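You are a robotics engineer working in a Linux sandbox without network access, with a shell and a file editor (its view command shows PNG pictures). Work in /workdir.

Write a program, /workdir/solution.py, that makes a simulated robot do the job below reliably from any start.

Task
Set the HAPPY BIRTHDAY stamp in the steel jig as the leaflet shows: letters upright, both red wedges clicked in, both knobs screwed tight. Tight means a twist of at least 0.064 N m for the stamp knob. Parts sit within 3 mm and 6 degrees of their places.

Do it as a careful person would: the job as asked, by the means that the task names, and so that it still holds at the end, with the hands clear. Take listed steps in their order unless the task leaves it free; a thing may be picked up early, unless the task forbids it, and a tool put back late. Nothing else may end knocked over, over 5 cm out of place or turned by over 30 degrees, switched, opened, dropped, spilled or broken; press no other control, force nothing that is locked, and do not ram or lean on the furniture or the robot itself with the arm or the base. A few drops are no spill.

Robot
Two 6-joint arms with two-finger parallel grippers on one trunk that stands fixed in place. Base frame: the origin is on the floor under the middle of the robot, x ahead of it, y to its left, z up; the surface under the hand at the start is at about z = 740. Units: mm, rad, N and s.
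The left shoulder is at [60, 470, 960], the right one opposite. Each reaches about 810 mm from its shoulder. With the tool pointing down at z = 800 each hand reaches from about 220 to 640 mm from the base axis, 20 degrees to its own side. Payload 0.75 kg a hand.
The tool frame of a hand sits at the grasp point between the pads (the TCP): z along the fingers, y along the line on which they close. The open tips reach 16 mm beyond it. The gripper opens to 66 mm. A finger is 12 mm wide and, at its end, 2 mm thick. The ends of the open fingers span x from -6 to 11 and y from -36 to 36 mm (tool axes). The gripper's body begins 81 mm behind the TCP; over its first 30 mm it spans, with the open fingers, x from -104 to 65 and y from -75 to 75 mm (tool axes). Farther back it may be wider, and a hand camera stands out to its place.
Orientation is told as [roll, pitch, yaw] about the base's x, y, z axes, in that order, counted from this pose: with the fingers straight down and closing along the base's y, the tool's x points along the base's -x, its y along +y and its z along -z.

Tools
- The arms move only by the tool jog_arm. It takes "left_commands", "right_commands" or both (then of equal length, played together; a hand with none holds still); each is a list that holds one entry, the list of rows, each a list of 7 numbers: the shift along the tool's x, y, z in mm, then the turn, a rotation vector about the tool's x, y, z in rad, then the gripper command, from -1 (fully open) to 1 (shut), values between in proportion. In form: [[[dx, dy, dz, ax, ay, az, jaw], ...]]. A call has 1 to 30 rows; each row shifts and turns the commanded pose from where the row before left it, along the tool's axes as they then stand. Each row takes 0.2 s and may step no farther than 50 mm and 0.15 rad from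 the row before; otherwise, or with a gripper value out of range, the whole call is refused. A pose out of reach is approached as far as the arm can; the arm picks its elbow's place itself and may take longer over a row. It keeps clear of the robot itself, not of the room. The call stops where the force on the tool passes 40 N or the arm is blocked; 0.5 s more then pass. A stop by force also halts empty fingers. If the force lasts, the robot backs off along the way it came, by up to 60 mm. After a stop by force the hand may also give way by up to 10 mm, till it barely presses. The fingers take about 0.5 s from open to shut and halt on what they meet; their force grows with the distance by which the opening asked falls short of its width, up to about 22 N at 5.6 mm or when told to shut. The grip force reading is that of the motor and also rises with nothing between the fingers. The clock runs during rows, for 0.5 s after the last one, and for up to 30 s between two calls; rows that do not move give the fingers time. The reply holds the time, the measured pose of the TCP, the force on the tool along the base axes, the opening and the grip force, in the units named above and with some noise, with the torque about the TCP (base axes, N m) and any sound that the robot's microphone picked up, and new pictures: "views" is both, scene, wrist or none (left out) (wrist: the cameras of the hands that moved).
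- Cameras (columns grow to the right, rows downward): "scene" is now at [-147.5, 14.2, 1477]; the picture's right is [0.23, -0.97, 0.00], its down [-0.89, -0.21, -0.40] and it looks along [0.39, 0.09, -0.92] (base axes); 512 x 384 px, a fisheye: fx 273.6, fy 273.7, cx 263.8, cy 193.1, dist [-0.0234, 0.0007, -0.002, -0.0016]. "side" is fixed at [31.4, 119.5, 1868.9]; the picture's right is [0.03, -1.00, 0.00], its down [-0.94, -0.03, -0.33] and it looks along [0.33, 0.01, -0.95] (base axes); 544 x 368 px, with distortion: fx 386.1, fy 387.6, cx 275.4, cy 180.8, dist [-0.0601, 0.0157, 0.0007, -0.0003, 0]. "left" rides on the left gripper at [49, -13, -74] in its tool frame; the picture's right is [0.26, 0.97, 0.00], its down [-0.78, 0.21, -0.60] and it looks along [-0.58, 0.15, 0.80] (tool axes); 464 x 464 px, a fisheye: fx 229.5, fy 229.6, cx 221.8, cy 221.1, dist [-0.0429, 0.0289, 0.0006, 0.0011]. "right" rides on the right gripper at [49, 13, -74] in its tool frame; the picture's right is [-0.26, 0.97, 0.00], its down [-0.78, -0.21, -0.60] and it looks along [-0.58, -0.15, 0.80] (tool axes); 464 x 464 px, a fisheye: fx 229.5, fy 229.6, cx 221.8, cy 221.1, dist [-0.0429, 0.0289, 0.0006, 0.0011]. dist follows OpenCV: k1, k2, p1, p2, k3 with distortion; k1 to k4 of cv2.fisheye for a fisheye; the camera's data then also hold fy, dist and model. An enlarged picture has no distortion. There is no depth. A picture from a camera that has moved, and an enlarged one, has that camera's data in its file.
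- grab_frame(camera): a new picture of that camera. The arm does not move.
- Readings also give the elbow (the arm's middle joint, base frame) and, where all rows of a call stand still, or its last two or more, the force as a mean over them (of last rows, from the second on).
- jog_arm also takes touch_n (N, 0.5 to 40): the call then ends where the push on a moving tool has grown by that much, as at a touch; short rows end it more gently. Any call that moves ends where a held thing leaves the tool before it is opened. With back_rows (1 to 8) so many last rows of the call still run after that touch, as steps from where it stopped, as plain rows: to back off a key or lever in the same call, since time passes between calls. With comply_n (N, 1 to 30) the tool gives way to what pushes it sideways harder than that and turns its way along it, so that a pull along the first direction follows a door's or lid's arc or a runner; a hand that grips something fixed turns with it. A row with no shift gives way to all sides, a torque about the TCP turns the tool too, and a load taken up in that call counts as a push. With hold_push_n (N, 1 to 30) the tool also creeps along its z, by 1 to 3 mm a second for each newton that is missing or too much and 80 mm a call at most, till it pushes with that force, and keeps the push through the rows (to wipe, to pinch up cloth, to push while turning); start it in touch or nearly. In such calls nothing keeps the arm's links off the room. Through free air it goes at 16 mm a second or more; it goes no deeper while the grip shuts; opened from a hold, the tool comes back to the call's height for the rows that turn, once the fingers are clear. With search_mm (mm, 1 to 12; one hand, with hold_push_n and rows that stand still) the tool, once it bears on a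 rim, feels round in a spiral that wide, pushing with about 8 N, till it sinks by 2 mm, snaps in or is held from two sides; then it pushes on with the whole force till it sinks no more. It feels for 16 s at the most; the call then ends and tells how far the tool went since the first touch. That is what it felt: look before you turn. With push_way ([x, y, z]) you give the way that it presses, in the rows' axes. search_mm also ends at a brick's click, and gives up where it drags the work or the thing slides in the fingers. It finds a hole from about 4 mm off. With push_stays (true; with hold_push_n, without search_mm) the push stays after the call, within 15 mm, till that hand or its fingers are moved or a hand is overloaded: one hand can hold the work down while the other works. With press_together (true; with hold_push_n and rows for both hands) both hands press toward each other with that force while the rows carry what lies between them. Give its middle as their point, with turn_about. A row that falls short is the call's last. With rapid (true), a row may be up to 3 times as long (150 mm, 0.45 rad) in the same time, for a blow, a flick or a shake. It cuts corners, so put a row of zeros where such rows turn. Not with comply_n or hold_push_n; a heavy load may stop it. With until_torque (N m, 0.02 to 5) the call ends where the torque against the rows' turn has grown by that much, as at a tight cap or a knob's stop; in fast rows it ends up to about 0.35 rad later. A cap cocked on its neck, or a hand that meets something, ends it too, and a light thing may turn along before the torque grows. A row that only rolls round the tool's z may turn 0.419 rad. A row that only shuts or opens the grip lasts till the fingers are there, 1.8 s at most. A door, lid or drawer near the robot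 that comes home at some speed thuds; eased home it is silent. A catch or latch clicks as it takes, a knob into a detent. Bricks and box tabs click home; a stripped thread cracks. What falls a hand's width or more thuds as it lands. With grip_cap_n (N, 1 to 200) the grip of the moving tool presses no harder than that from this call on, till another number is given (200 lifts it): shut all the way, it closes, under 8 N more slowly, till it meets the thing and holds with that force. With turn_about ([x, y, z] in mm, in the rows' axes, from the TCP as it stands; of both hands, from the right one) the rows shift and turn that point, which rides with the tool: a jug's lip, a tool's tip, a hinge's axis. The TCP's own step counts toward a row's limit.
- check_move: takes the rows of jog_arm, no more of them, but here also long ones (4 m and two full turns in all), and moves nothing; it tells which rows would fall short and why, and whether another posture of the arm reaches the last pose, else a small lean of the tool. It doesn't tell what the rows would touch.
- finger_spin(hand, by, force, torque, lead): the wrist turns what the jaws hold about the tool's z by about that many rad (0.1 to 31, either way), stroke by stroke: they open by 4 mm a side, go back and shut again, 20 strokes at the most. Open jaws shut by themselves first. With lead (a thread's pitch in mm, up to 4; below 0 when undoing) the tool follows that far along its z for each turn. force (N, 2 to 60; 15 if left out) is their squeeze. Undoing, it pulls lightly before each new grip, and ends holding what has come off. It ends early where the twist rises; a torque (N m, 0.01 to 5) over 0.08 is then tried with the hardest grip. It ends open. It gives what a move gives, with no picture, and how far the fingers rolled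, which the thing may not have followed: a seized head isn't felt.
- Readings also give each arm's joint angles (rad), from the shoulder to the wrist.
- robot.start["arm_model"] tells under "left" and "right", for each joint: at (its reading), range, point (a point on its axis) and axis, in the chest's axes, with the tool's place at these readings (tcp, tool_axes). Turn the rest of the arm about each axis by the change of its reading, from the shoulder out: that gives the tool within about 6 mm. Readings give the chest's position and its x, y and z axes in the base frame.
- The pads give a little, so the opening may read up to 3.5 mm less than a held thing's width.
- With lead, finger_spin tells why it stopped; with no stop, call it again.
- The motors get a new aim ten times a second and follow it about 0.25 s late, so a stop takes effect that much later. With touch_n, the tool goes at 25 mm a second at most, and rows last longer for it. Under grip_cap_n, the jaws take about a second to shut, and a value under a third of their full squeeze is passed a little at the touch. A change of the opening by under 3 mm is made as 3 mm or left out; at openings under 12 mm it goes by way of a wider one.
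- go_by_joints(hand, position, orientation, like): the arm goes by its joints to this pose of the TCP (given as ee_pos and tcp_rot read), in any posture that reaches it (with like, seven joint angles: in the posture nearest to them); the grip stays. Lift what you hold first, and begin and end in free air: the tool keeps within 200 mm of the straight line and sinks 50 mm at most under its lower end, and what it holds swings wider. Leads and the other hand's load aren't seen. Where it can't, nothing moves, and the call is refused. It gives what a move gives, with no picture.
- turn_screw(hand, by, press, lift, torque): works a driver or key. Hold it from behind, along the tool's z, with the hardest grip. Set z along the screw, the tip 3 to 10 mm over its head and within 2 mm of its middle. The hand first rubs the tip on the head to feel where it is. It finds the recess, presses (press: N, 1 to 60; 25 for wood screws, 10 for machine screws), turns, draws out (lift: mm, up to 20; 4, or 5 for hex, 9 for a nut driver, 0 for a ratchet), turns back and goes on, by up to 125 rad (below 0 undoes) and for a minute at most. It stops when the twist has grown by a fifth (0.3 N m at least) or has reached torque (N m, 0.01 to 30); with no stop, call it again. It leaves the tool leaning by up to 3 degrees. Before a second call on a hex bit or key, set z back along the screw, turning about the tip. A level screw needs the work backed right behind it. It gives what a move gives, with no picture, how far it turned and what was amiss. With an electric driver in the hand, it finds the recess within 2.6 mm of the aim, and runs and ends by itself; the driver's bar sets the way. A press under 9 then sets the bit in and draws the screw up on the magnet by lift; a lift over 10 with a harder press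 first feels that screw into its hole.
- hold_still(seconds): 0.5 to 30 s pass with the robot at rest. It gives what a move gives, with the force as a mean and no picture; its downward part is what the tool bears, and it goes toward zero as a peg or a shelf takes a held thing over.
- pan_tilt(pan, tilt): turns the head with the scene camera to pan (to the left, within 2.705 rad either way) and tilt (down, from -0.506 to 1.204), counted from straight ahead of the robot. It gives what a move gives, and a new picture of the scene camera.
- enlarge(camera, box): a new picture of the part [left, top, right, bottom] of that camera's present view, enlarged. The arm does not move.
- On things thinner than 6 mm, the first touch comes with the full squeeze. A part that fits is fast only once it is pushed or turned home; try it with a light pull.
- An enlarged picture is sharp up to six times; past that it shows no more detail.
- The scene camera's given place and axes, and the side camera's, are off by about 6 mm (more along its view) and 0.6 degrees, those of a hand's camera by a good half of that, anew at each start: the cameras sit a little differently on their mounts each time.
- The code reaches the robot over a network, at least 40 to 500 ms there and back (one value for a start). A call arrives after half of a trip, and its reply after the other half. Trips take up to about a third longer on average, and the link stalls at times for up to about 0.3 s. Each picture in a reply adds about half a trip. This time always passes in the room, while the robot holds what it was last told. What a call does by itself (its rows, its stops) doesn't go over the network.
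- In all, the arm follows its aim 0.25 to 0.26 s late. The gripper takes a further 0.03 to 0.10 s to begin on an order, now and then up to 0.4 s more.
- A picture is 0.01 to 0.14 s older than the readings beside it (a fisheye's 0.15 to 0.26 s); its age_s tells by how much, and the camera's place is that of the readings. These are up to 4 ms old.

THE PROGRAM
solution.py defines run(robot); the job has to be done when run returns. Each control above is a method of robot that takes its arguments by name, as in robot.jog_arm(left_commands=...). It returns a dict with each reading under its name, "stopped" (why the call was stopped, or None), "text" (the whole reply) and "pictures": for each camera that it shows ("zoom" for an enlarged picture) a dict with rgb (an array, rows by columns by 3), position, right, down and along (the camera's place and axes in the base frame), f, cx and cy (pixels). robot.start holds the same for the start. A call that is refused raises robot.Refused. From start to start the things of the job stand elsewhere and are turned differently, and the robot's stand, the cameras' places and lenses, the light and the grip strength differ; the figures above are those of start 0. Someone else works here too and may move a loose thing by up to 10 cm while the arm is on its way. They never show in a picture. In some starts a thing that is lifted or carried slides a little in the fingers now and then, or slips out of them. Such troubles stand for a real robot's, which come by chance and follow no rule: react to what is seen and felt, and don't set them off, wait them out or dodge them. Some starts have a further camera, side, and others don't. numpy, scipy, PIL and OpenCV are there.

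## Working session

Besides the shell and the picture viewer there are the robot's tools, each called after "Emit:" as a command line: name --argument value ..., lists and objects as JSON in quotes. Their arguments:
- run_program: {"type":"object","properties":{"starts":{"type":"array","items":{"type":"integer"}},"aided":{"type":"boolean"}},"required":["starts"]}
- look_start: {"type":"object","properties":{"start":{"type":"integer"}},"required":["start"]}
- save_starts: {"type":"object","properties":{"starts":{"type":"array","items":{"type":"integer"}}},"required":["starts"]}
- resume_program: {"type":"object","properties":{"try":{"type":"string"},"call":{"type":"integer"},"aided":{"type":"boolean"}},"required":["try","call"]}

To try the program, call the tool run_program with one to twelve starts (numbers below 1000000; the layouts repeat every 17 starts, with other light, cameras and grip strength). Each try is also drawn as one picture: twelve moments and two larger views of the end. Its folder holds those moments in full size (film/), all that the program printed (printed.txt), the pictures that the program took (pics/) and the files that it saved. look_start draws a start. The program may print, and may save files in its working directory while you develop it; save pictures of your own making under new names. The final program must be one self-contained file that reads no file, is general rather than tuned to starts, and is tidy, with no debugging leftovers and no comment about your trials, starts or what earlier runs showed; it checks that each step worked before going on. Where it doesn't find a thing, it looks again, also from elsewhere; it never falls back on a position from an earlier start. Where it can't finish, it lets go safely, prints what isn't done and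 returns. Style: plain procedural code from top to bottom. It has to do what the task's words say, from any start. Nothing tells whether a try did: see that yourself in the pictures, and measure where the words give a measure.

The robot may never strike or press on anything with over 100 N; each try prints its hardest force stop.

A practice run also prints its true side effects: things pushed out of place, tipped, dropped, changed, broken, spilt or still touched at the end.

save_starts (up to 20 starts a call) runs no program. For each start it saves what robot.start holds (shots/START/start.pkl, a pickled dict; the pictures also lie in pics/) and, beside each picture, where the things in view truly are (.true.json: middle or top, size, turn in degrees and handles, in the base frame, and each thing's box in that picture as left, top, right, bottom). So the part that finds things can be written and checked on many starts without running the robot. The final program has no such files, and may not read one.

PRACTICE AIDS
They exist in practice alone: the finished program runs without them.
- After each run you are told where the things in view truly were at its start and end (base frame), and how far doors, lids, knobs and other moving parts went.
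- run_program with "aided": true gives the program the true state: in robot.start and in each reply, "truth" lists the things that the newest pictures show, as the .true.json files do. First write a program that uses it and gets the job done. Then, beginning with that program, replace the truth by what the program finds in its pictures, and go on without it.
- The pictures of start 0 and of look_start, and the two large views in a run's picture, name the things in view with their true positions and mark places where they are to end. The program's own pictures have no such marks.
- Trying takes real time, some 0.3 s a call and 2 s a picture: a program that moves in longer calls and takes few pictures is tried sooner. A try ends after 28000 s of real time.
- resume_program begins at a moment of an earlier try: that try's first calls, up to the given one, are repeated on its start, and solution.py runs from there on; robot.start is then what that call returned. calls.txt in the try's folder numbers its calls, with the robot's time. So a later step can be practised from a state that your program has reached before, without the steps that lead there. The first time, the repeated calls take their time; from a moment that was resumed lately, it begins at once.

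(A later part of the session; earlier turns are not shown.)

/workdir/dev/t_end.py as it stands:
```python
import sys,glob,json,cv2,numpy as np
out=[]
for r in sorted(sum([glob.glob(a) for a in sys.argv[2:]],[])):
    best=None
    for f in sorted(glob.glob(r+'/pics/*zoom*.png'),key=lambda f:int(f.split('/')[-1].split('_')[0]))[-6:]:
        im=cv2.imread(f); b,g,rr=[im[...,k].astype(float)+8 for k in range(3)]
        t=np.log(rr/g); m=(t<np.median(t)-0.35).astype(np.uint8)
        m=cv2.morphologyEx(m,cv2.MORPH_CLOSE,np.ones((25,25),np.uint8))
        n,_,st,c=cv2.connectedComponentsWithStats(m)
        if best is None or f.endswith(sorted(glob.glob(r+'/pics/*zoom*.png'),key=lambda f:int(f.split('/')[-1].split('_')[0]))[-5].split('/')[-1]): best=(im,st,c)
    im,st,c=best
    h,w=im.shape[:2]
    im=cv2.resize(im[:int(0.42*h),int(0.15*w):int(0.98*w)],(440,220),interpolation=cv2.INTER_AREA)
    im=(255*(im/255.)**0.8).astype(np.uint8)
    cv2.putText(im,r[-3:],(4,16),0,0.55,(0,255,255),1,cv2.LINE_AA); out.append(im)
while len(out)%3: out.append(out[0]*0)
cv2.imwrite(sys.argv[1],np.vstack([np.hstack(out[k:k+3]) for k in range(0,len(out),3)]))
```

Emit:
run_program --starts '[238,239,240,241,243,244,248,250,251,252,253,254]'

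```text
start 238: the program ran to its end; ended at 3061 s after 1206 calls; force stops 0; side effects: none; picture: runs/046_start238/film.png
truly, at the start (base frame, mm): stamp frame middle [588.0, -183.0, 754.0], turned -84.0 degrees; flower stamp middle [552.0, 87.0, 758.0], turned 15.0 degrees; letter h stamp middle [320.0, -451.0, 758.0], turned -106.0 degrees; letter a stamp middle [310.0, -364.0, 758.0], turned -36.0 degrees; letter p stamp middle [341.0, -79.0, 758.0], turned -2.0 degrees; letter p stamp middle [457.0, 261.0, 758.0], turned -176.0 degrees; letter y stamp middle [511.0, 238.0, 758.0], turned -146.0 degrees; flower stamp middle [476.0, -264.0, 758.0], turned 123.0 degrees; letter b stamp middle [419.0, -237.0, 758.0], turned 132.0 degrees; letter i stamp middle [612.0, 127.0, 758.0], turned 81.0 degrees; letter r stamp middle [651.0, 182.0, 758.0], turned -177.0 degrees; letter t stamp middle [404.0, 212.0, 758.0], turned 139.0 degrees; letter h stamp middle [390.0, 154.0, 758.0], turned -175.0 degrees; letter d stamp middle [642.0, 353.0, 758.0], turned 180.0 degrees; letter a stamp middle [535.0, 0.0, 758.0], turned -170.0 degrees; letter y stamp middle [608.0, 50.0, 758.0], turned 114.0 degrees
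truly, at the end (base frame, mm): stamp frame middle [452.0, -33.0, 762.0], turned -90.0 degrees; flower stamp middle [473.0, -78.0, 766.0], turned -90.0 degrees; letter h stamp middle [473.0, 6.0, 766.0], turned -90.0 degrees; letter a stamp middle [473.0, -10.0, 766.0], turned -90.0 degrees; letter p stamp middle [473.0, -26.0, 766.0], turned -90.0 degrees; letter p stamp middle [473.0, -42.0, 766.0], turned -90.0 degrees; letter y stamp middle [473.0, -58.0, 766.0], turned -90.0 degrees; flower stamp middle [473.0, 26.0, 766.0], turned -90.0 degrees; letter b stamp middle [431.0, 30.0, 766.0], turned -90.0 degrees; letter i stamp middle [431.0, 14.0, 766.0], turned -90.0 degrees; letter r stamp middle [431.0, -2.0, 766.0], turned -90.0 degrees; letter t stamp middle [431.0, -18.0, 766.0], turned -90.0 degrees; letter h stamp middle [431.0, -34.0, 766.0], turned -90.0 degrees; letter d stamp middle [431.0, -50.0, 766.0], turned -90.0 degrees; letter a stamp middle [431.0, -66.0, 766.0], turned -90.0 degrees; letter y stamp middle [431.0, -82.0, 766.0], turned -90.0 degrees
Trouble in calibrating: the calibration does not agree with the pictures.
Trouble in screwing the right knob tight: the knob is not as it was seen.
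The stamp is set: both wedges have clicked in, and the knobs have taken 0.11 and 0.10 N m.

start 239: the program ran to its end; ended at 2679 s after 1160 calls; force stops 0; side effects: none; picture: runs/046_start239/film.png
truly, at the start (base frame, mm): stamp frame middle [708.0, -394.0, 754.0], turned 169.0 degrees; flower stamp middle [557.0, 21.0, 758.0], turned -134.0 degrees; letter h stamp middle [318.0, 57.0, 758.0], turned 23.0 degrees; letter a stamp middle [534.0, -59.0, 758.0], turned 4.0 degrees; letter p stamp middle [565.0, 69.0, 758.0], turned 3.0 degrees; letter p stamp middle [384.0, 74.0, 758.0], turned -133.0 degrees; letter y stamp middle [615.0, 307.0, 758.0], turned 155.0 degrees; flower stamp middle [337.0, -359.0, 758.0], turned 55.0 degrees; letter b stamp middle [610.0, -201.0, 758.0], turned -135.0 degrees; letter i stamp middle [337.0, 172.0, 758.0], turned -41.0 degrees; letter r stamp middle [388.0, 255.0, 758.0], turned 89.0 degrees; letter t stamp middle [428.0, 288.0, 758.0], turned 75.0 degrees; letter h stamp middle [344.0, 428.0, 758.0], turned 141.0 degrees; letter d stamp middle [585.0, 363.0, 758.0], turned 112.0 degrees; letter a stamp middle [514.0, 131.0, 758.0], turned -34.0 degrees; letter y stamp middle [520.0, 87.0, 758.0], turned -153.0 degrees
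truly, at the end (base frame, mm): stamp frame middle [452.0, -33.0, 762.0], turned -90.0 degrees; flower stamp middle [473.0, -78.0, 766.0], turned -90.0 degrees; letter h stamp middle [473.0, 6.0, 766.0], turned -90.0 degrees; letter a stamp middle [431.0, -66.0, 766.0], turned -90.0 degrees; letter p stamp middle [473.0, -42.0, 766.0], turned -90.0 degrees; letter p stamp middle [473.0, -26.0, 766.0], turned -90.0 degrees; letter y stamp middle [431.0, -82.0, 766.0], turned -90.0 degrees; flower stamp middle [473.0, 26.0, 766.0], turned -90.0 degrees; letter b stamp middle [431.0, 30.0, 766.0], turned -90.0 degrees; letter i stamp middle [431.0, 14.0, 766.0], turned -90.0 degrees; letter r stamp middle [431.0, -2.0, 766.0], turned -90.0 degrees; letter t stamp middle [431.0, -18.0, 766.0], turned -90.0 degrees; letter h stamp middle [431.0, -34.0, 766.0], turned -90.0 degrees; letter d stamp middle [431.0, -50.0, 766.0], turned -90.0 degrees; letter a stamp middle [473.0, -10.0, 766.0], turned -90.0 degrees; letter y stamp middle [473.0, -58.0, 766.0], turned -90.0 degrees
The stamp is set: both wedges have clicked in, and the knobs have taken 0.22 and 0.12 N m.

start 240: the program ran to its end; ended at 2446 s after 1136 calls; force stops 0; side effects: none; picture: runs/046_start240/film.png
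truly, at the start (base frame, mm): stamp frame middle [286.0, -66.0, 754.0], turned 89.0 degrees; flower stamp middle [552.0, 401.0, 758.0], turned -178.0 degrees; letter h stamp middle [474.0, -254.0, 758.0], turned -151.0 degrees; letter a stamp middle [514.0, -206.0, 758.0], turned 161.0 degrees; letter p stamp middle [316.0, 138.0, 758.0], turned 150.0 degrees; letter p stamp middle [575.0, 259.0, 758.0], turned 165.0 degrees; letter y stamp middle [520.0, 6.0, 758.0], turned 162.0 degrees; flower stamp middle [369.0, -324.0, 758.0], turned 67.0 degrees; letter b stamp middle [423.0, -319.0, 758.0], turned -124.0 degrees; letter i stamp middle [630.0, 250.0, 758.0], turned -159.0 degrees; letter r stamp middle [438.0, 289.0, 758.0], turned -3.0 degrees; letter t stamp middle [346.0, 278.0, 758.0], turned 30.0 degrees; letter h stamp middle [552.0, -98.0, 758.0], turned 143.0 degrees; letter d stamp middle [618.0, 113.0, 758.0], turned -124.0 degrees; letter a stamp middle [498.0, -412.0, 758.0], turned -137.0 degrees; letter y stamp middle [571.0, 99.0, 758.0], turned 54.0 degrees
truly, at the end (base frame, mm): stamp frame middle [452.0, -33.0, 762.0], turned -90.0 degrees; flower stamp middle [473.0, -78.0, 766.0], turned 90.0 degrees; letter h stamp middle [473.0, 6.0, 766.0], turned -90.0 degrees; letter a stamp middle [473.0, -10.0, 766.0], turned -90.0 degrees; letter p stamp middle [473.0, -26.0, 766.0], turned -90.0 degrees; letter p stamp middle [473.0, -42.0, 766.0], turned -90.0 degrees; letter y stamp middle [431.0, -83.0, 766.0], turned -90.0 degrees; flower stamp middle [473.0, 26.0, 766.0], turned -90.0 degrees; letter b stamp middle [431.0, 30.0, 766.0], turned -90.0 degrees; letter i stamp middle [431.0, 14.0, 766.0], turned -90.0 degrees; letter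 r stamp middle [431.0, -2.0, 766.0], turned -90.0 degrees; letter t stamp middle [431.0, -18.0, 766.0], turned -90.0 degrees; letter h stamp middle [431.0, -34.0, 766.0], turned -90.0 degrees; letter d stamp middle [431.0, -50.0, 766.0], turned -90.0 degrees; letter a stamp middle [431.0, -66.0, 766.0], turned -90.0 degrees; letter y stamp middle [473.0, -58.0, 766.0], turned -90.0 degrees
Trouble in setting * in *HAPPY*: the stamp is not as it was seen.
The stamp is set: both wedges have clicked in, and the knobs have taken 0.29 and 0.28 N m.

start 241: the program ran to its end; ended at 2646 s after 1229 calls; force stops 0; side effects: none; picture: runs/046_start241/film.png
truly, at the start (base frame, mm): stamp frame middle [616.0, -330.0, 754.0], turned -98.0 degrees; flower stamp middle [652.0, 257.0, 758.0], turned 88.0 degrees; letter h stamp middle [289.0, -391.0, 758.0], turned 62.0 degrees; letter a stamp middle [517.0, -53.0, 758.0], turned 14.0 degrees; letter p stamp middle [613.0, 357.0, 758.0], turned -153.0 degrees; letter p stamp middle [714.0, 210.0, 758.0], turned -100.0 degrees; letter y stamp middle [394.0, 368.0, 758.0], turned -47.0 degrees; flower stamp middle [557.0, -108.0, 758.0], turned 162.0 degrees; letter b stamp middle [469.0, -447.0, 758.0], turned 154.0 degrees; letter i stamp middle [360.0, 102.0, 758.0], turned 81.0 degrees; letter r stamp middle [241.0, 188.0, 758.0], turned 118.0 degrees; letter t stamp middle [420.0, 196.0, 758.0], turned -26.0 degrees; letter h stamp middle [388.0, 11.0, 758.0], turned -173.0 degrees; letter d stamp middle [277.0, 55.0, 758.0], turned -139.0 degrees; letter a stamp middle [574.0, 57.0, 758.0], turned 129.0 degrees; letter y stamp middle [517.0, 109.0, 758.0], turned -132.0 degrees
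truly, at the end (base frame, mm): stamp frame middle [452.0, -33.0, 762.0], turned -90.0 degrees; flower stamp middle [473.0, -78.0, 766.0], turned 90.0 degrees; letter h stamp middle [431.0, -34.0, 766.0], turned -90.0 degrees; letter a stamp middle [473.0, -10.0, 766.0], turned -90.0 degrees; letter p stamp middle [473.0, -26.0, 766.0], turned -90.0 degrees; letter p stamp middle [473.0, -42.0, 766.0], turned -90.0 degrees; letter y stamp middle [473.0, -58.0, 766.0], turned -90.0 degrees; flower stamp middle [473.0, 26.0, 766.0], turned -90.0 degrees; letter b stamp middle [431.0, 30.0, 766.0], turned -90.0 degrees; letter i stamp middle [431.0, 14.0, 766.0], turned -90.0 degrees; letter r stamp middle [431.0, -2.0, 766.0], turned -90.0 degrees; letter t stamp middle [431.0, -18.0, 766.0], turned -90.0 degrees; letter h stamp middle [473.0, 6.0, 766.0], turned -90.0 degrees; letter d stamp middle [431.0, -50.0, 766.0], turned -90.0 degrees; letter a stamp middle [431.0, -66.0, 766.0], turned -90.0 degrees; letter y stamp middle [431.0, -82.0, 766.0], turned -90.0 degrees
Trouble in screwing the right knob tight: the left hand does not get where it is sent.
The stamp is set: both wedges have clicked in, and the knobs have taken 0.13 and 0.11 N m.

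start 243: the program ran to its end; ended at 2667 s after 1212 calls; force stops 0; side effects: none; picture: runs/046_start243/film.png
truly, at the start (base frame, mm): stamp frame middle [543.0, -333.0, 754.0], turned -118.0 degrees; flower stamp middle [454.0, 225.0, 758.0], turned 113.0 degrees; letter h stamp middle [567.0, 10.0, 758.0], turned 48.0 degrees; letter a stamp middle [411.0, -345.0, 758.0], turned 89.0 degrees; letter p stamp middle [354.0, 381.0, 758.0], turned 8.0 degrees; letter p stamp middle [450.0, 374.0, 758.0], turned -108.0 degrees; letter y stamp middle [629.0, -44.0, 758.0], turned -3.0 degrees; flower stamp middle [322.0, -82.0, 758.0], turned 170.0 degrees; letter b stamp middle [392.0, -415.0, 758.0], turned -100.0 degrees; letter i stamp middle [358.0, -19.0, 758.0], turned 156.0 degrees; letter r stamp middle [526.0, 66.0, 758.0], turned 141.0 degrees; letter t stamp middle [565.0, 260.0, 758.0], turned -61.0 degrees; letter h stamp middle [620.0, 285.0, 758.0], turned -166.0 degrees; letter d stamp middle [351.0, 44.0, 758.0], turned 93.0 degrees; letter a stamp middle [565.0, -175.0, 758.0], turned 19.0 degrees; letter y stamp middle [631.0, 221.0, 758.0], turned 25.0 degrees
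truly, at the end (base frame, mm): stamp frame middle [452.0, -33.0, 762.0], turned -90.0 degrees; flower stamp middle [473.0, -78.0, 766.0], turned 90.0 degrees; letter h stamp middle [431.0, -34.0, 766.0], turned -90.0 degrees; letter a stamp middle [473.0, -10.0, 766.0], turned -90.0 degrees; letter p stamp middle [473.0, -42.0, 766.0], turned -90.0 degrees; letter p stamp middle [473.0, -26.0, 766.0], turned -90.0 degrees; letter y stamp middle [431.0, -82.0, 766.0], turned -90.0 degrees; flower stamp middle [473.0, 26.0, 766.0], turned -90.0 degrees; letter b stamp middle [431.0, 30.0, 766.0], turned -90.0 degrees; letter i stamp middle [431.0, 14.0, 766.0], turned -90.0 degrees; letter t stamp middle [431.0, -18.0, 766.0], turned -90.0 degrees; letter h stamp middle [473.0, 6.0, 766.0], turned -90.0 degrees; letter d stamp middle [431.0, -50.0, 766.0], turned -90.0 degrees; letter a stamp middle [431.0, -66.0, 766.0], turned -90.0 degrees; letter y stamp middle [473.0, -58.0, 766.0], turned -90.0 degrees; locking wedge middle [473.0, -98.0, 767.0], turned -91.0 degrees
The stamp is set: both wedges have clicked in, and the knobs have taken 0.15 and 0.17 N m.

start 244: the program ran to its end; ended at 2386 s after 1121 calls; force stops 0; side effects: none; picture: runs/046_start244/film.png
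truly, at the start (base frame, mm): stamp frame middle [574.0, -348.0, 754.0], turned -42.0 degrees; flower stamp middle [267.0, -90.0, 758.0], turned 105.0 degrees; letter h stamp middle [550.0, -139.0, 758.0], turned 7.0 degrees; letter a stamp middle [353.0, 59.0, 758.0], turned -10.0 degrees; letter p stamp middle [624.0, 280.0, 758.0], turned 105.0 degrees; letter p stamp middle [575.0, 215.0, 758.0], turned -54.0 degrees; letter y stamp middle [425.0, 401.0, 758.0], turned 54.0 degrees; flower stamp middle [321.0, -206.0, 758.0], turned -123.0 degrees; letter b stamp middle [404.0, -460.0, 758.0], turned -50.0 degrees; letter i stamp middle [268.0, 200.0, 758.0], turned -103.0 degrees; letter r stamp middle [424.0, 106.0, 758.0], turned 106.0 degrees; letter t stamp middle [519.0, 93.0, 758.0], turned -135.0 degrees; letter h stamp middle [561.0, 26.0, 758.0], turned -134.0 degrees; letter d stamp middle [341.0, 190.0, 758.0], turned 150.0 degrees; letter a stamp middle [376.0, -10.0, 758.0], turned 71.0 degrees; letter y stamp middle [609.0, -27.0, 758.0], turned 80.0 degrees
truly, at the end (base frame, mm): stamp frame middle [452.0, -33.0, 762.0], turned -90.0 degrees; flower stamp middle [473.0, 26.0, 766.0], turned 90.0 degrees; letter h stamp middle [431.0, -34.0, 766.0], turned -90.0 degrees; letter a stamp middle [473.0, -10.0, 766.0], turned -90.0 degrees; letter p stamp middle [473.0, -42.0, 766.0], turned -90.0 degrees; letter p stamp middle [473.0, -26.0, 766.0], turned -90.0 degrees; letter y stamp middle [473.0, -58.0, 766.0], turned -90.0 degrees; flower stamp middle [473.0, -78.0, 766.0], turned -90.0 degrees; letter b stamp middle [431.0, 30.0, 766.0], turned -90.0 degrees; letter i stamp middle [431.0, 14.0, 766.0], turned -90.0 degrees; letter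 r stamp middle [431.0, -2.0, 766.0], turned -90.0 degrees; letter t stamp middle [431.0, -18.0, 766.0], turned -90.0 degrees; letter h stamp middle [473.0, 6.0, 766.0], turned -90.0 degrees; letter d stamp middle [431.0, -50.0, 766.0], turned -90.0 degrees; letter a stamp middle [431.0, -66.0, 766.0], turned -90.0 degrees; letter y stamp middle [431.0, -82.0, 766.0], turned -90.0 degrees
The stamp is set: both wedges have clicked in, and the knobs have taken 0.14 and 0.17 N m.

start 248: the program ran to its end; ended at 2575 s after 1178 calls; force stops 0; side effects: none; picture: runs/046_start248/film.png
truly, at the start (base frame, mm): stamp frame middle [573.0, -237.0, 754.0], turned -90.0 degrees; flower stamp middle [266.0, 183.0, 758.0], turned -179.0 degrees; letter h stamp middle [382.0, -35.0, 758.0], turned 119.0 degrees; letter a stamp middle [546.0, -405.0, 758.0], turned 134.0 degrees; letter p stamp middle [621.0, 151.0, 758.0], turned -122.0 degrees; letter p stamp middle [599.0, 293.0, 758.0], turned -178.0 degrees; letter y stamp middle [374.0, 72.0, 758.0], turned 36.0 degrees; flower stamp middle [523.0, 36.0, 758.0], turned -70.0 degrees; letter b stamp middle [253.0, -274.0, 758.0], turned 177.0 degrees; letter i stamp middle [571.0, 123.0, 758.0], turned 8.0 degrees; letter r stamp middle [556.0, 353.0, 758.0], turned -80.0 degrees; letter t stamp middle [612.0, 349.0, 758.0], turned -16.0 degrees; letter h stamp middle [588.0, -90.0, 758.0], turned 101.0 degrees; letter d stamp middle [329.0, 148.0, 758.0], turned -35.0 degrees; letter a stamp middle [374.0, -403.0, 758.0], turned 19.0 degrees; letter y stamp middle [472.0, -212.0, 758.0], turned 118.0 degrees
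truly, at the end (base frame, mm): stamp frame middle [452.0, -33.0, 762.0], turned -90.0 degrees; flower stamp middle [473.0, 25.0, 766.0], turned -90.0 degrees; letter h stamp middle [473.0, 5.0, 766.0], turned -90.0 degrees; letter a stamp middle [473.0, -11.0, 766.0], turned -90.0 degrees; letter p stamp middle [473.0, -43.0, 766.0], turned -90.0 degrees; letter p stamp middle [473.0, -27.0, 766.0], turned -90.0 degrees; letter y stamp middle [431.0, -83.0, 766.0], turned -90.0 degrees; flower stamp middle [473.0, -79.0, 766.0], turned -90.0 degrees; letter b stamp middle [431.0, 30.0, 766.0], turned -90.0 degrees; letter i stamp middle [431.0, 14.0, 766.0], turned -90.0 degrees; letter r stamp middle [431.0, -2.0, 766.0], turned -90.0 degrees; letter t stamp middle [431.0, -18.0, 766.0], turned -90.0 degrees; letter h stamp middle [431.0, -34.0, 766.0], turned -90.0 degrees; letter d stamp middle [431.0, -50.0, 766.0], turned -90.0 degrees; letter a stamp middle [431.0, -66.0, 766.0], turned -90.0 degrees; letter y stamp middle [473.0, -59.0, 766.0], turned -90.0 degrees
The stamp is set: both wedges have clicked in, and the knobs have taken 0.15 and 0.23 N m.

start 250: the program ran to its end; ended at 2722 s after 1235 calls; force stops 0; side effects: none; picture: runs/046_start250/film.png
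truly, at the start (base frame, mm): stamp frame middle [301.0, -78.0, 754.0], turned 110.0 degrees; flower stamp middle [364.0, 226.0, 758.0], turned -90.0 degrees; letter h stamp middle [552.0, -128.0, 758.0], turned 3.0 degrees; letter a stamp middle [588.0, -98.0, 758.0], turned -101.0 degrees; letter p stamp middle [449.0, 444.0, 758.0], turned 34.0 degrees; letter p stamp middle [546.0, 385.0, 758.0], turned 95.0 degrees; letter y stamp middle [480.0, 104.0, 758.0], turned 94.0 degrees; flower stamp middle [602.0, 11.0, 758.0], turned -176.0 degrees; letter b stamp middle [467.0, -403.0, 758.0], turned -63.0 degrees; letter i stamp middle [527.0, 58.0, 758.0], turned -170.0 degrees; letter r stamp middle [298.0, 78.0, 758.0], turned -14.0 degrees; letter t stamp middle [619.0, 314.0, 758.0], turned 27.0 degrees; letter h stamp middle [663.0, 339.0, 758.0], turned 143.0 degrees; letter d stamp middle [423.0, 321.0, 758.0], turned 24.0 degrees; letter a stamp middle [422.0, -225.0, 758.0], turned -54.0 degrees; letter y stamp middle [571.0, 61.0, 758.0], turned -86.0 degrees
truly, at the end (base frame, mm): stamp frame middle [452.0, -33.0, 762.0], turned -90.0 degrees; flower stamp middle [473.0, 26.0, 766.0], turned 90.0 degrees; letter h stamp middle [473.0, 6.0, 766.0], turned -90.0 degrees; letter a stamp middle [431.0, -66.0, 766.0], turned -90.0 degrees; letter p stamp middle [473.0, -26.0, 766.0], turned -90.0 degrees; letter p stamp middle [473.0, -42.0, 766.0], turned -90.0 degrees; letter y stamp middle [473.0, -58.0, 766.0], turned -90.0 degrees; flower stamp middle [473.0, -78.0, 766.0], turned -90.0 degrees; letter b stamp middle [431.0, 30.0, 766.0], turned -90.0 degrees; letter i stamp middle [431.0, 14.0, 766.0], turned -90.0 degrees; letter r stamp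 middle [431.0, -2.0, 766.0], turned -90.0 degrees; letter t stamp middle [431.0, -18.0, 766.0], turned -90.0 degrees; letter h stamp middle [431.0, -34.0, 766.0], turned -90.0 degrees; letter d stamp middle [431.0, -50.0, 766.0], turned -90.0 degrees; letter a stamp middle [473.0, -10.0, 766.0], turned -90.0 degrees; letter y stamp middle [431.0, -82.0, 766.0], turned -90.0 degrees
Trouble in setting H in BIRTHDAY: the stamp is not as it was seen.
The stamp is set: both wedges have clicked in, and the knobs have taken 0.09 and 0.28 N m.

start 251: the program ran to its end; ended at 2394 s after 1117 calls; force stops 0; side effects: none; picture: runs/046_start251/film.png
truly, at the start (base frame, mm): stamp frame middle [557.0, -285.0, 754.0], turned -107.0 degrees; flower stamp middle [326.0, 247.0, 758.0], turned 2.0 degrees; letter h stamp middle [323.0, -221.0, 758.0], turned 120.0 degrees; letter a stamp middle [300.0, -100.0, 758.0], turned -73.0 degrees; letter p stamp middle [404.0, 163.0, 758.0], turned -145.0 degrees; letter p stamp middle [577.0, 409.0, 758.0], turned 92.0 degrees; letter y stamp middle [638.0, 262.0, 758.0], turned 90.0 degrees; flower stamp middle [552.0, 38.0, 758.0], turned -4.0 degrees; letter b stamp middle [377.0, -287.0, 758.0], turned -38.0 degrees; letter i stamp middle [563.0, 212.0, 758.0], turned -113.0 degrees; letter r stamp middle [378.0, 240.0, 758.0], turned 64.0 degrees; letter t stamp middle [589.0, 269.0, 758.0], turned 82.0 degrees; letter h stamp middle [458.0, 317.0, 758.0], turned 32.0 degrees; letter d stamp middle [327.0, 357.0, 758.0], turned 128.0 degrees; letter a stamp middle [400.0, -391.0, 758.0], turned -64.0 degrees; letter y stamp middle [527.0, 149.0, 758.0], turned 176.0 degrees
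truly, at the end (base frame, mm): stamp frame middle [452.0, -33.0, 762.0], turned -90.0 degrees; flower stamp middle [473.0, 26.0, 766.0], turned -90.0 degrees; letter h stamp middle [473.0, 6.0, 766.0], turned -90.0 degrees; letter a stamp middle [431.0, -66.0, 766.0], turned -90.0 degrees; letter p stamp middle [473.0, -26.0, 766.0], turned -90.0 degrees; letter p stamp middle [473.0, -42.0, 766.0], turned -90.0 degrees; letter y stamp middle [431.0, -82.0, 766.0], turned -90.0 degrees; flower stamp middle [473.0, -78.0, 766.0], turned 90.0 degrees; letter b stamp middle [431.0, 30.0, 766.0], turned -90.0 degrees; letter i stamp middle [431.0, 14.0, 766.0], turned -90.0 degrees; letter r stamp middle [431.0, -2.0, 766.0], turned -90.0 degrees; letter t stamp middle [431.0, -18.0, 766.0], turned -90.0 degrees; letter h stamp middle [431.0, -34.0, 766.0], turned -90.0 degrees; letter d stamp middle [431.0, -50.0, 766.0], turned -90.0 degrees; letter a stamp middle [473.0, -10.0, 766.0], turned -90.0 degrees; letter y stamp middle [473.0, -58.0, 766.0], turned -90.0 degrees
The stamp is set: both wedges have clicked in, and the knobs have taken 0.12 and 0.11 N m.

start 252: the program ran to its end; ended at 2910 s after 1133 calls; force stops 0; side effects: none; picture: runs/046_start252/film.png
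truly, at the start (base frame, mm): stamp frame middle [621.0, -349.0, 754.0], turned -163.0 degrees; flower stamp middle [479.0, 308.0, 758.0], turned -39.0 degrees; letter h stamp middle [382.0, -61.0, 758.0], turned 100.0 degrees; letter a stamp middle [423.0, -472.0, 758.0], turned -163.0 degrees; letter p stamp middle [304.0, 218.0, 758.0], turned -104.0 degrees; letter p stamp middle [661.0, 366.0, 758.0], turned 114.0 degrees; letter y stamp middle [385.0, 102.0, 758.0], turned -50.0 degrees; flower stamp middle [324.0, -95.0, 758.0], turned 135.0 degrees; letter b stamp middle [373.0, 1.0, 758.0], turned 134.0 degrees; letter i stamp middle [368.0, 294.0, 758.0], turned -166.0 degrees; letter r stamp middle [353.0, 227.0, 758.0], turned 135.0 degrees; letter t stamp middle [685.0, 261.0, 758.0], turned 179.0 degrees; letter h stamp middle [605.0, 247.0, 758.0], turned 96.0 degrees; letter d stamp middle [575.0, 192.0, 758.0], turned 78.0 degrees; letter a stamp middle [554.0, 29.0, 758.0], turned 118.0 degrees; letter y stamp middle [433.0, 348.0, 758.0], turned -93.0 degrees
truly, at the end (base frame, mm): stamp frame middle [452.0, -33.0, 762.0], turned -90.0 degrees; flower stamp middle [473.0, -78.0, 766.0], turned -90.0 degrees; letter h stamp middle [473.0, 6.0, 766.0], turned -90.0 degrees; letter a stamp middle [473.0, -10.0, 766.0], turned -90.0 degrees; letter p stamp middle [473.0, -42.0, 766.0], turned -90.0 degrees; letter p stamp middle [473.0, -26.0, 766.0], turned -90.0 degrees; letter y stamp middle [431.0, -82.0, 766.0], turned -90.0 degrees; flower stamp middle [473.0, 26.0, 766.0], turned 90.0 degrees; letter b stamp middle [431.0, 30.0, 766.0], turned -90.0 degrees; letter i stamp middle [431.0, 14.0, 766.0], turned -90.0 degrees; letter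 r stamp middle [431.0, -2.0, 766.0], turned -90.0 degrees; letter t stamp middle [431.0, -18.0, 766.0], turned -90.0 degrees; letter h stamp middle [431.0, -34.0, 766.0], turned -90.0 degrees; letter d stamp middle [431.0, -50.0, 766.0], turned -90.0 degrees; letter a stamp middle [431.0, -66.0, 766.0], turned -90.0 degrees; letter y stamp middle [473.0, -58.0, 766.0], turned -90.0 degrees
Trouble in setting H in BIRTHDAY: the stamp is not seen in its place.
Trouble in screwing the right knob tight: the knob is not as it was seen.
The stamp is set: both wedges have clicked in, and the knobs have taken 0.17 and 0.18 N m.

start 253: the program ran to its end; ended at 2833 s after 1323 calls; force stops 0; side effects: none; picture: runs/046_start253/film.png
truly, at the start (base frame, mm): stamp frame middle [596.0, -265.0, 754.0], turned -94.0 degrees; flower stamp middle [615.0, 38.0, 758.0], turned -171.0 degrees; letter h stamp middle [473.0, -255.0, 758.0], turned -101.0 degrees; letter a stamp middle [371.0, -66.0, 758.0], turned -31.0 degrees; letter p stamp middle [324.0, 342.0, 758.0], turned -38.0 degrees; letter p stamp middle [369.0, 177.0, 758.0], turned 64.0 degrees; letter y stamp middle [531.0, 414.0, 758.0], turned -92.0 degrees; flower stamp middle [346.0, -150.0, 758.0], turned 104.0 degrees; letter b stamp middle [520.0, 8.0, 758.0], turned 106.0 degrees; letter i stamp middle [335.0, 254.0, 758.0], turned 65.0 degrees; letter r stamp middle [548.0, 351.0, 758.0], turned 94.0 degrees; letter t stamp middle [603.0, -112.0, 758.0], turned -61.0 degrees; letter h stamp middle [379.0, 64.0, 758.0], turned 164.0 degrees; letter d stamp middle [444.0, 328.0, 758.0], turned -7.0 degrees; letter a stamp middle [586.0, -13.0, 758.0], turned -34.0 degrees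; letter y stamp middle [490.0, 259.0, 758.0], turned -82.0 degrees
truly, at the end (base frame, mm): stamp frame middle [452.0, -33.0, 762.0], turned -90.0 degrees; flower stamp middle [473.0, -78.0, 766.0], turned 90.0 degrees; letter h stamp middle [473.0, 6.0, 766.0], turned -90.0 degrees; letter a stamp middle [473.0, -10.0, 766.0], turned -90.0 degrees; letter p stamp middle [473.0, -42.0, 766.0], turned -90.0 degrees; letter p stamp middle [473.0, -26.0, 766.0], turned -90.0 degrees; letter y stamp middle [473.0, -58.0, 766.0], turned -90.0 degrees; flower stamp middle [473.0, 26.0, 766.0], turned -90.0 degrees; letter b stamp middle [431.0, 30.0, 766.0], turned -90.0 degrees; letter i stamp middle [431.0, 14.0, 766.0], turned -90.0 degrees; letter r stamp middle [431.0, -2.0, 766.0], turned -90.0 degrees; letter t stamp middle [431.0, -18.0, 766.0], turned -90.0 degrees; letter h stamp middle [431.0, -34.0, 766.0], turned -90.0 degrees; letter d stamp middle [431.0, -50.0, 766.0], turned -90.0 degrees; letter a stamp middle [431.0, -66.0, 766.0], turned -90.0 degrees; letter y stamp middle [431.0, -82.0, 766.0], turned -90.0 degrees
The stamp is set: both wedges have clicked in, and the knobs have taken 0.22 and 0.10 N m.

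start 254: the program ran to its end; ended at 2611 s after 1276 calls; force stops 0; side effects: none; picture: runs/046_start254/film.png
truly, at the start (base frame, mm): stamp frame middle [712.0, -343.0, 754.0], turned -163.0 degrees; flower stamp middle [586.0, 55.0, 758.0], turned 127.0 degrees; letter h stamp middle [296.0, -411.0, 758.0], turned -103.0 degrees; letter a stamp middle [449.0, -240.0, 758.0], turned 47.0 degrees; letter p stamp middle [511.0, 318.0, 758.0], turned 47.0 degrees; letter p stamp middle [591.0, 145.0, 758.0], turned 16.0 degrees; letter y stamp middle [381.0, 217.0, 758.0], turned -141.0 degrees; flower stamp middle [578.0, -69.0, 758.0], turned -90.0 degrees; letter b stamp middle [420.0, -96.0, 758.0], turned 131.0 degrees; letter i stamp middle [588.0, -9.0, 758.0], turned 107.0 degrees; letter r stamp middle [657.0, 130.0, 758.0], turned -120.0 degrees; letter t stamp middle [562.0, 215.0, 758.0], turned 25.0 degrees; letter h stamp middle [485.0, 113.0, 758.0], turned -118.0 degrees; letter d stamp middle [685.0, 252.0, 758.0], turned -154.0 degrees; letter a stamp middle [457.0, -401.0, 758.0], turned 128.0 degrees; letter y stamp middle [601.0, -137.0, 758.0], turned -69.0 degrees
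truly, at the end (base frame, mm): stamp frame middle [502.0, -83.0, 762.0], turned -90.0 degrees; flower stamp middle [523.0, -128.0, 766.0], turned 90.0 degrees; letter h stamp middle [523.0, -44.0, 766.0], turned -90.0 degrees; letter a stamp middle [481.0, -116.0, 766.0], turned -90.0 degrees; letter p stamp middle [523.0, -76.0, 766.0], turned -90.0 degrees; letter p stamp middle [523.0, -92.0, 766.0], turned -90.0 degrees; letter y stamp middle [523.0, -108.0, 766.0], turned -90.0 degrees; flower stamp middle [523.0, -24.0, 766.0], turned -90.0 degrees; letter b stamp middle [481.0, -20.0, 766.0], turned -90.0 degrees; letter i stamp middle [481.0, -36.0, 766.0], turned -90.0 degrees; letter r stamp middle [481.0, -52.0, 766.0], turned -90.0 degrees; letter t stamp middle [481.0, -68.0, 766.0], turned -90.0 degrees; letter h stamp middle [481.0, -84.0, 766.0], turned -90.0 degrees; letter d stamp middle [481.0, -100.0, 766.0], turned -90.0 degrees; letter a stamp middle [523.0, -60.0, 766.0], turned -90.0 degrees; letter y stamp middle [481.0, -132.0, 766.0], turned -90.0 degrees
Trouble in putting the frame into the jig: the right arm was stopped: stopped in row 5 (right hand): the held thing left the tool; the commanded pose is now the measured one.
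The stamp is set: both wedges have clicked in, and the knobs have taken 0.15 and 0.18 N m.
```

```bash
cd /workdir && cat src/p*.py | cmp - solution.py && echo same && python3 dev/t_end.py /tmp/end.png 'runs/046*' && ls runs | tail -15 && wc -l solution.py
```

```text
same
045_start230
045_start232
045_start237
046_start238
046_start239
046_start240
046_start241
046_start243
046_start244
046_start248
046_start250
046_start251
046_start252
046_start253
046_start254
2070 solution.py
```

View /tmp/end.png

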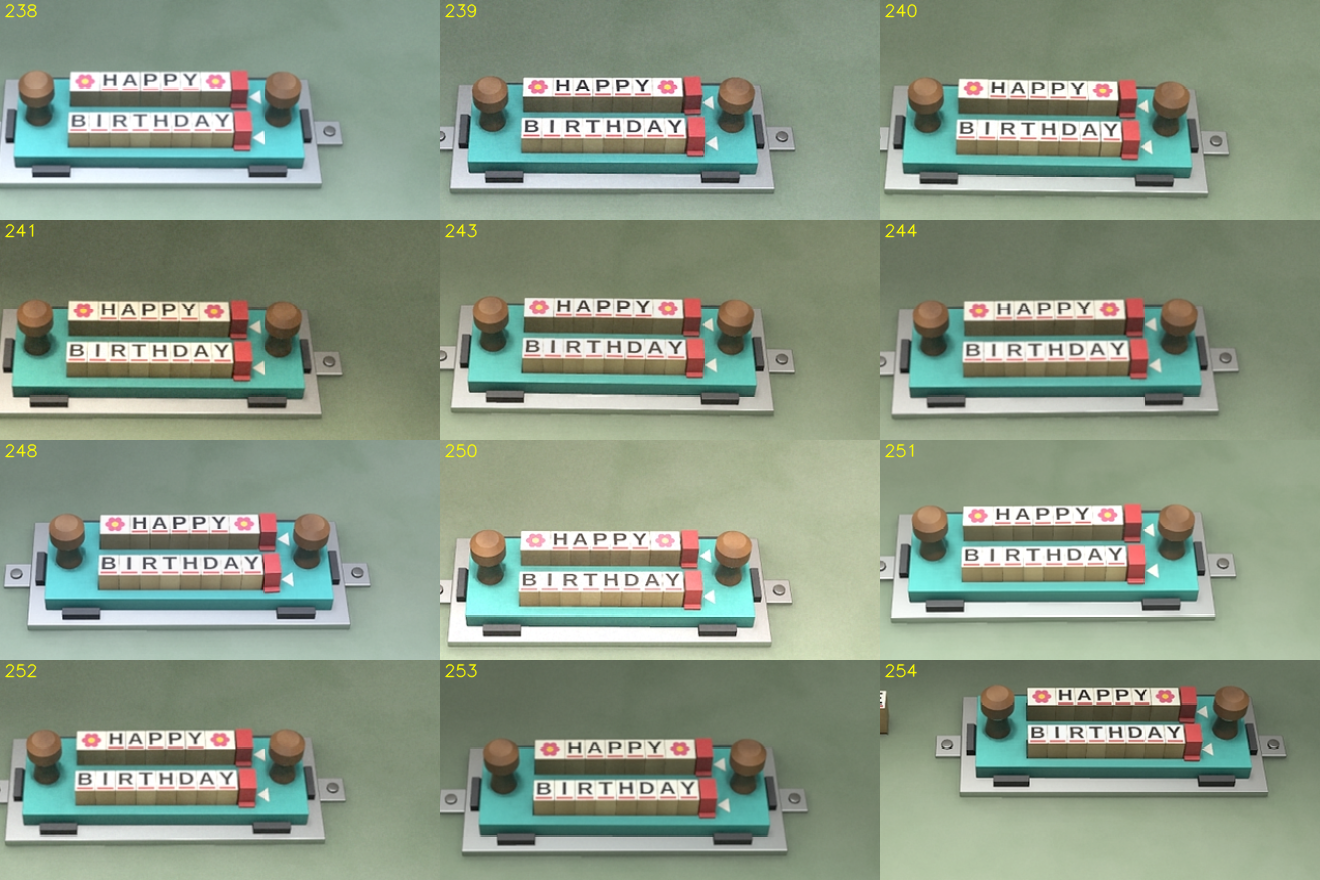

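```bash
cd /workdir && cat dev/t_end.py && ls runs/046_start254 runs/046_start254/film && cat runs/046_start254/printed.txt
```

```text
import sys,glob,json,cv2,numpy as np
out=[]
for r in sorted(sum([glob.glob(a) for a in sys.argv[2:]],[])):
    best=None
    for f in sorted(glob.glob(r+'/pics/*zoom*.png'),key=lambda f:int(f.split('/')[-1].split('_')[0]))[-6:]:
        im=cv2.imread(f); b,g,rr=[im[...,k].astype(float)+8 for k in range(3)]
        t=np.log(rr/g); m=(t<np.median(t)-0.35).astype(np.uint8)
        m=cv2.morphologyEx(m,cv2.MORPH_CLOSE,np.ones((25,25),np.uint8))
        n,_,st,c=cv2.connectedComponentsWithStats(m)
        if best is None or f.endswith(sorted(glob.glob(r+'/pics/*zoom*.png'),key=lambda f:int(f.split('/')[-1].split('_')[0]))[-5].split('/')[-1]): best=(im,st,c)
    im,st,c=best
    h,w=im.shape[:2]
    im=cv2.resize(im[:int(0.42*h),int(0.15*w):int(0.98*w)],(440,220),interpolation=cv2.INTER_AREA)
    im=(255*(im/255.)**0.8).astype(np.uint8)
    cv2.putText(im,r[-3:],(4,16),0,0.55,(0,255,255),1,cv2.LINE_AA); out.append(im)
while len(out)%3: out.append(out[0]*0)
cv2.imwrite(sys.argv[1],np.vstack([np.hstack(out[k:k+3]) for k in range(0,len(out),3)]))
runs/046_start254:
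calls.txt
film
film.png
pics
printed.txt
solution.py

runs/046_start254/film:
00_0s.png
01_54s.png
02_164s.png
03_252s.png
04_403s.png
05_775s.png
06_959s.png
07_1308s.png
08_1617s.png
09_1998s.png
10_2607s.png
11_2611s.png
Trouble in putting the frame into the jig: the right arm was stopped: stopped in row 5 (right hand): the held thing left the tool; the commanded pose is now the measured one.
The stamp is set: both wedges have clicked in, and the knobs have taken 0.15 and 0.18 N m.
```

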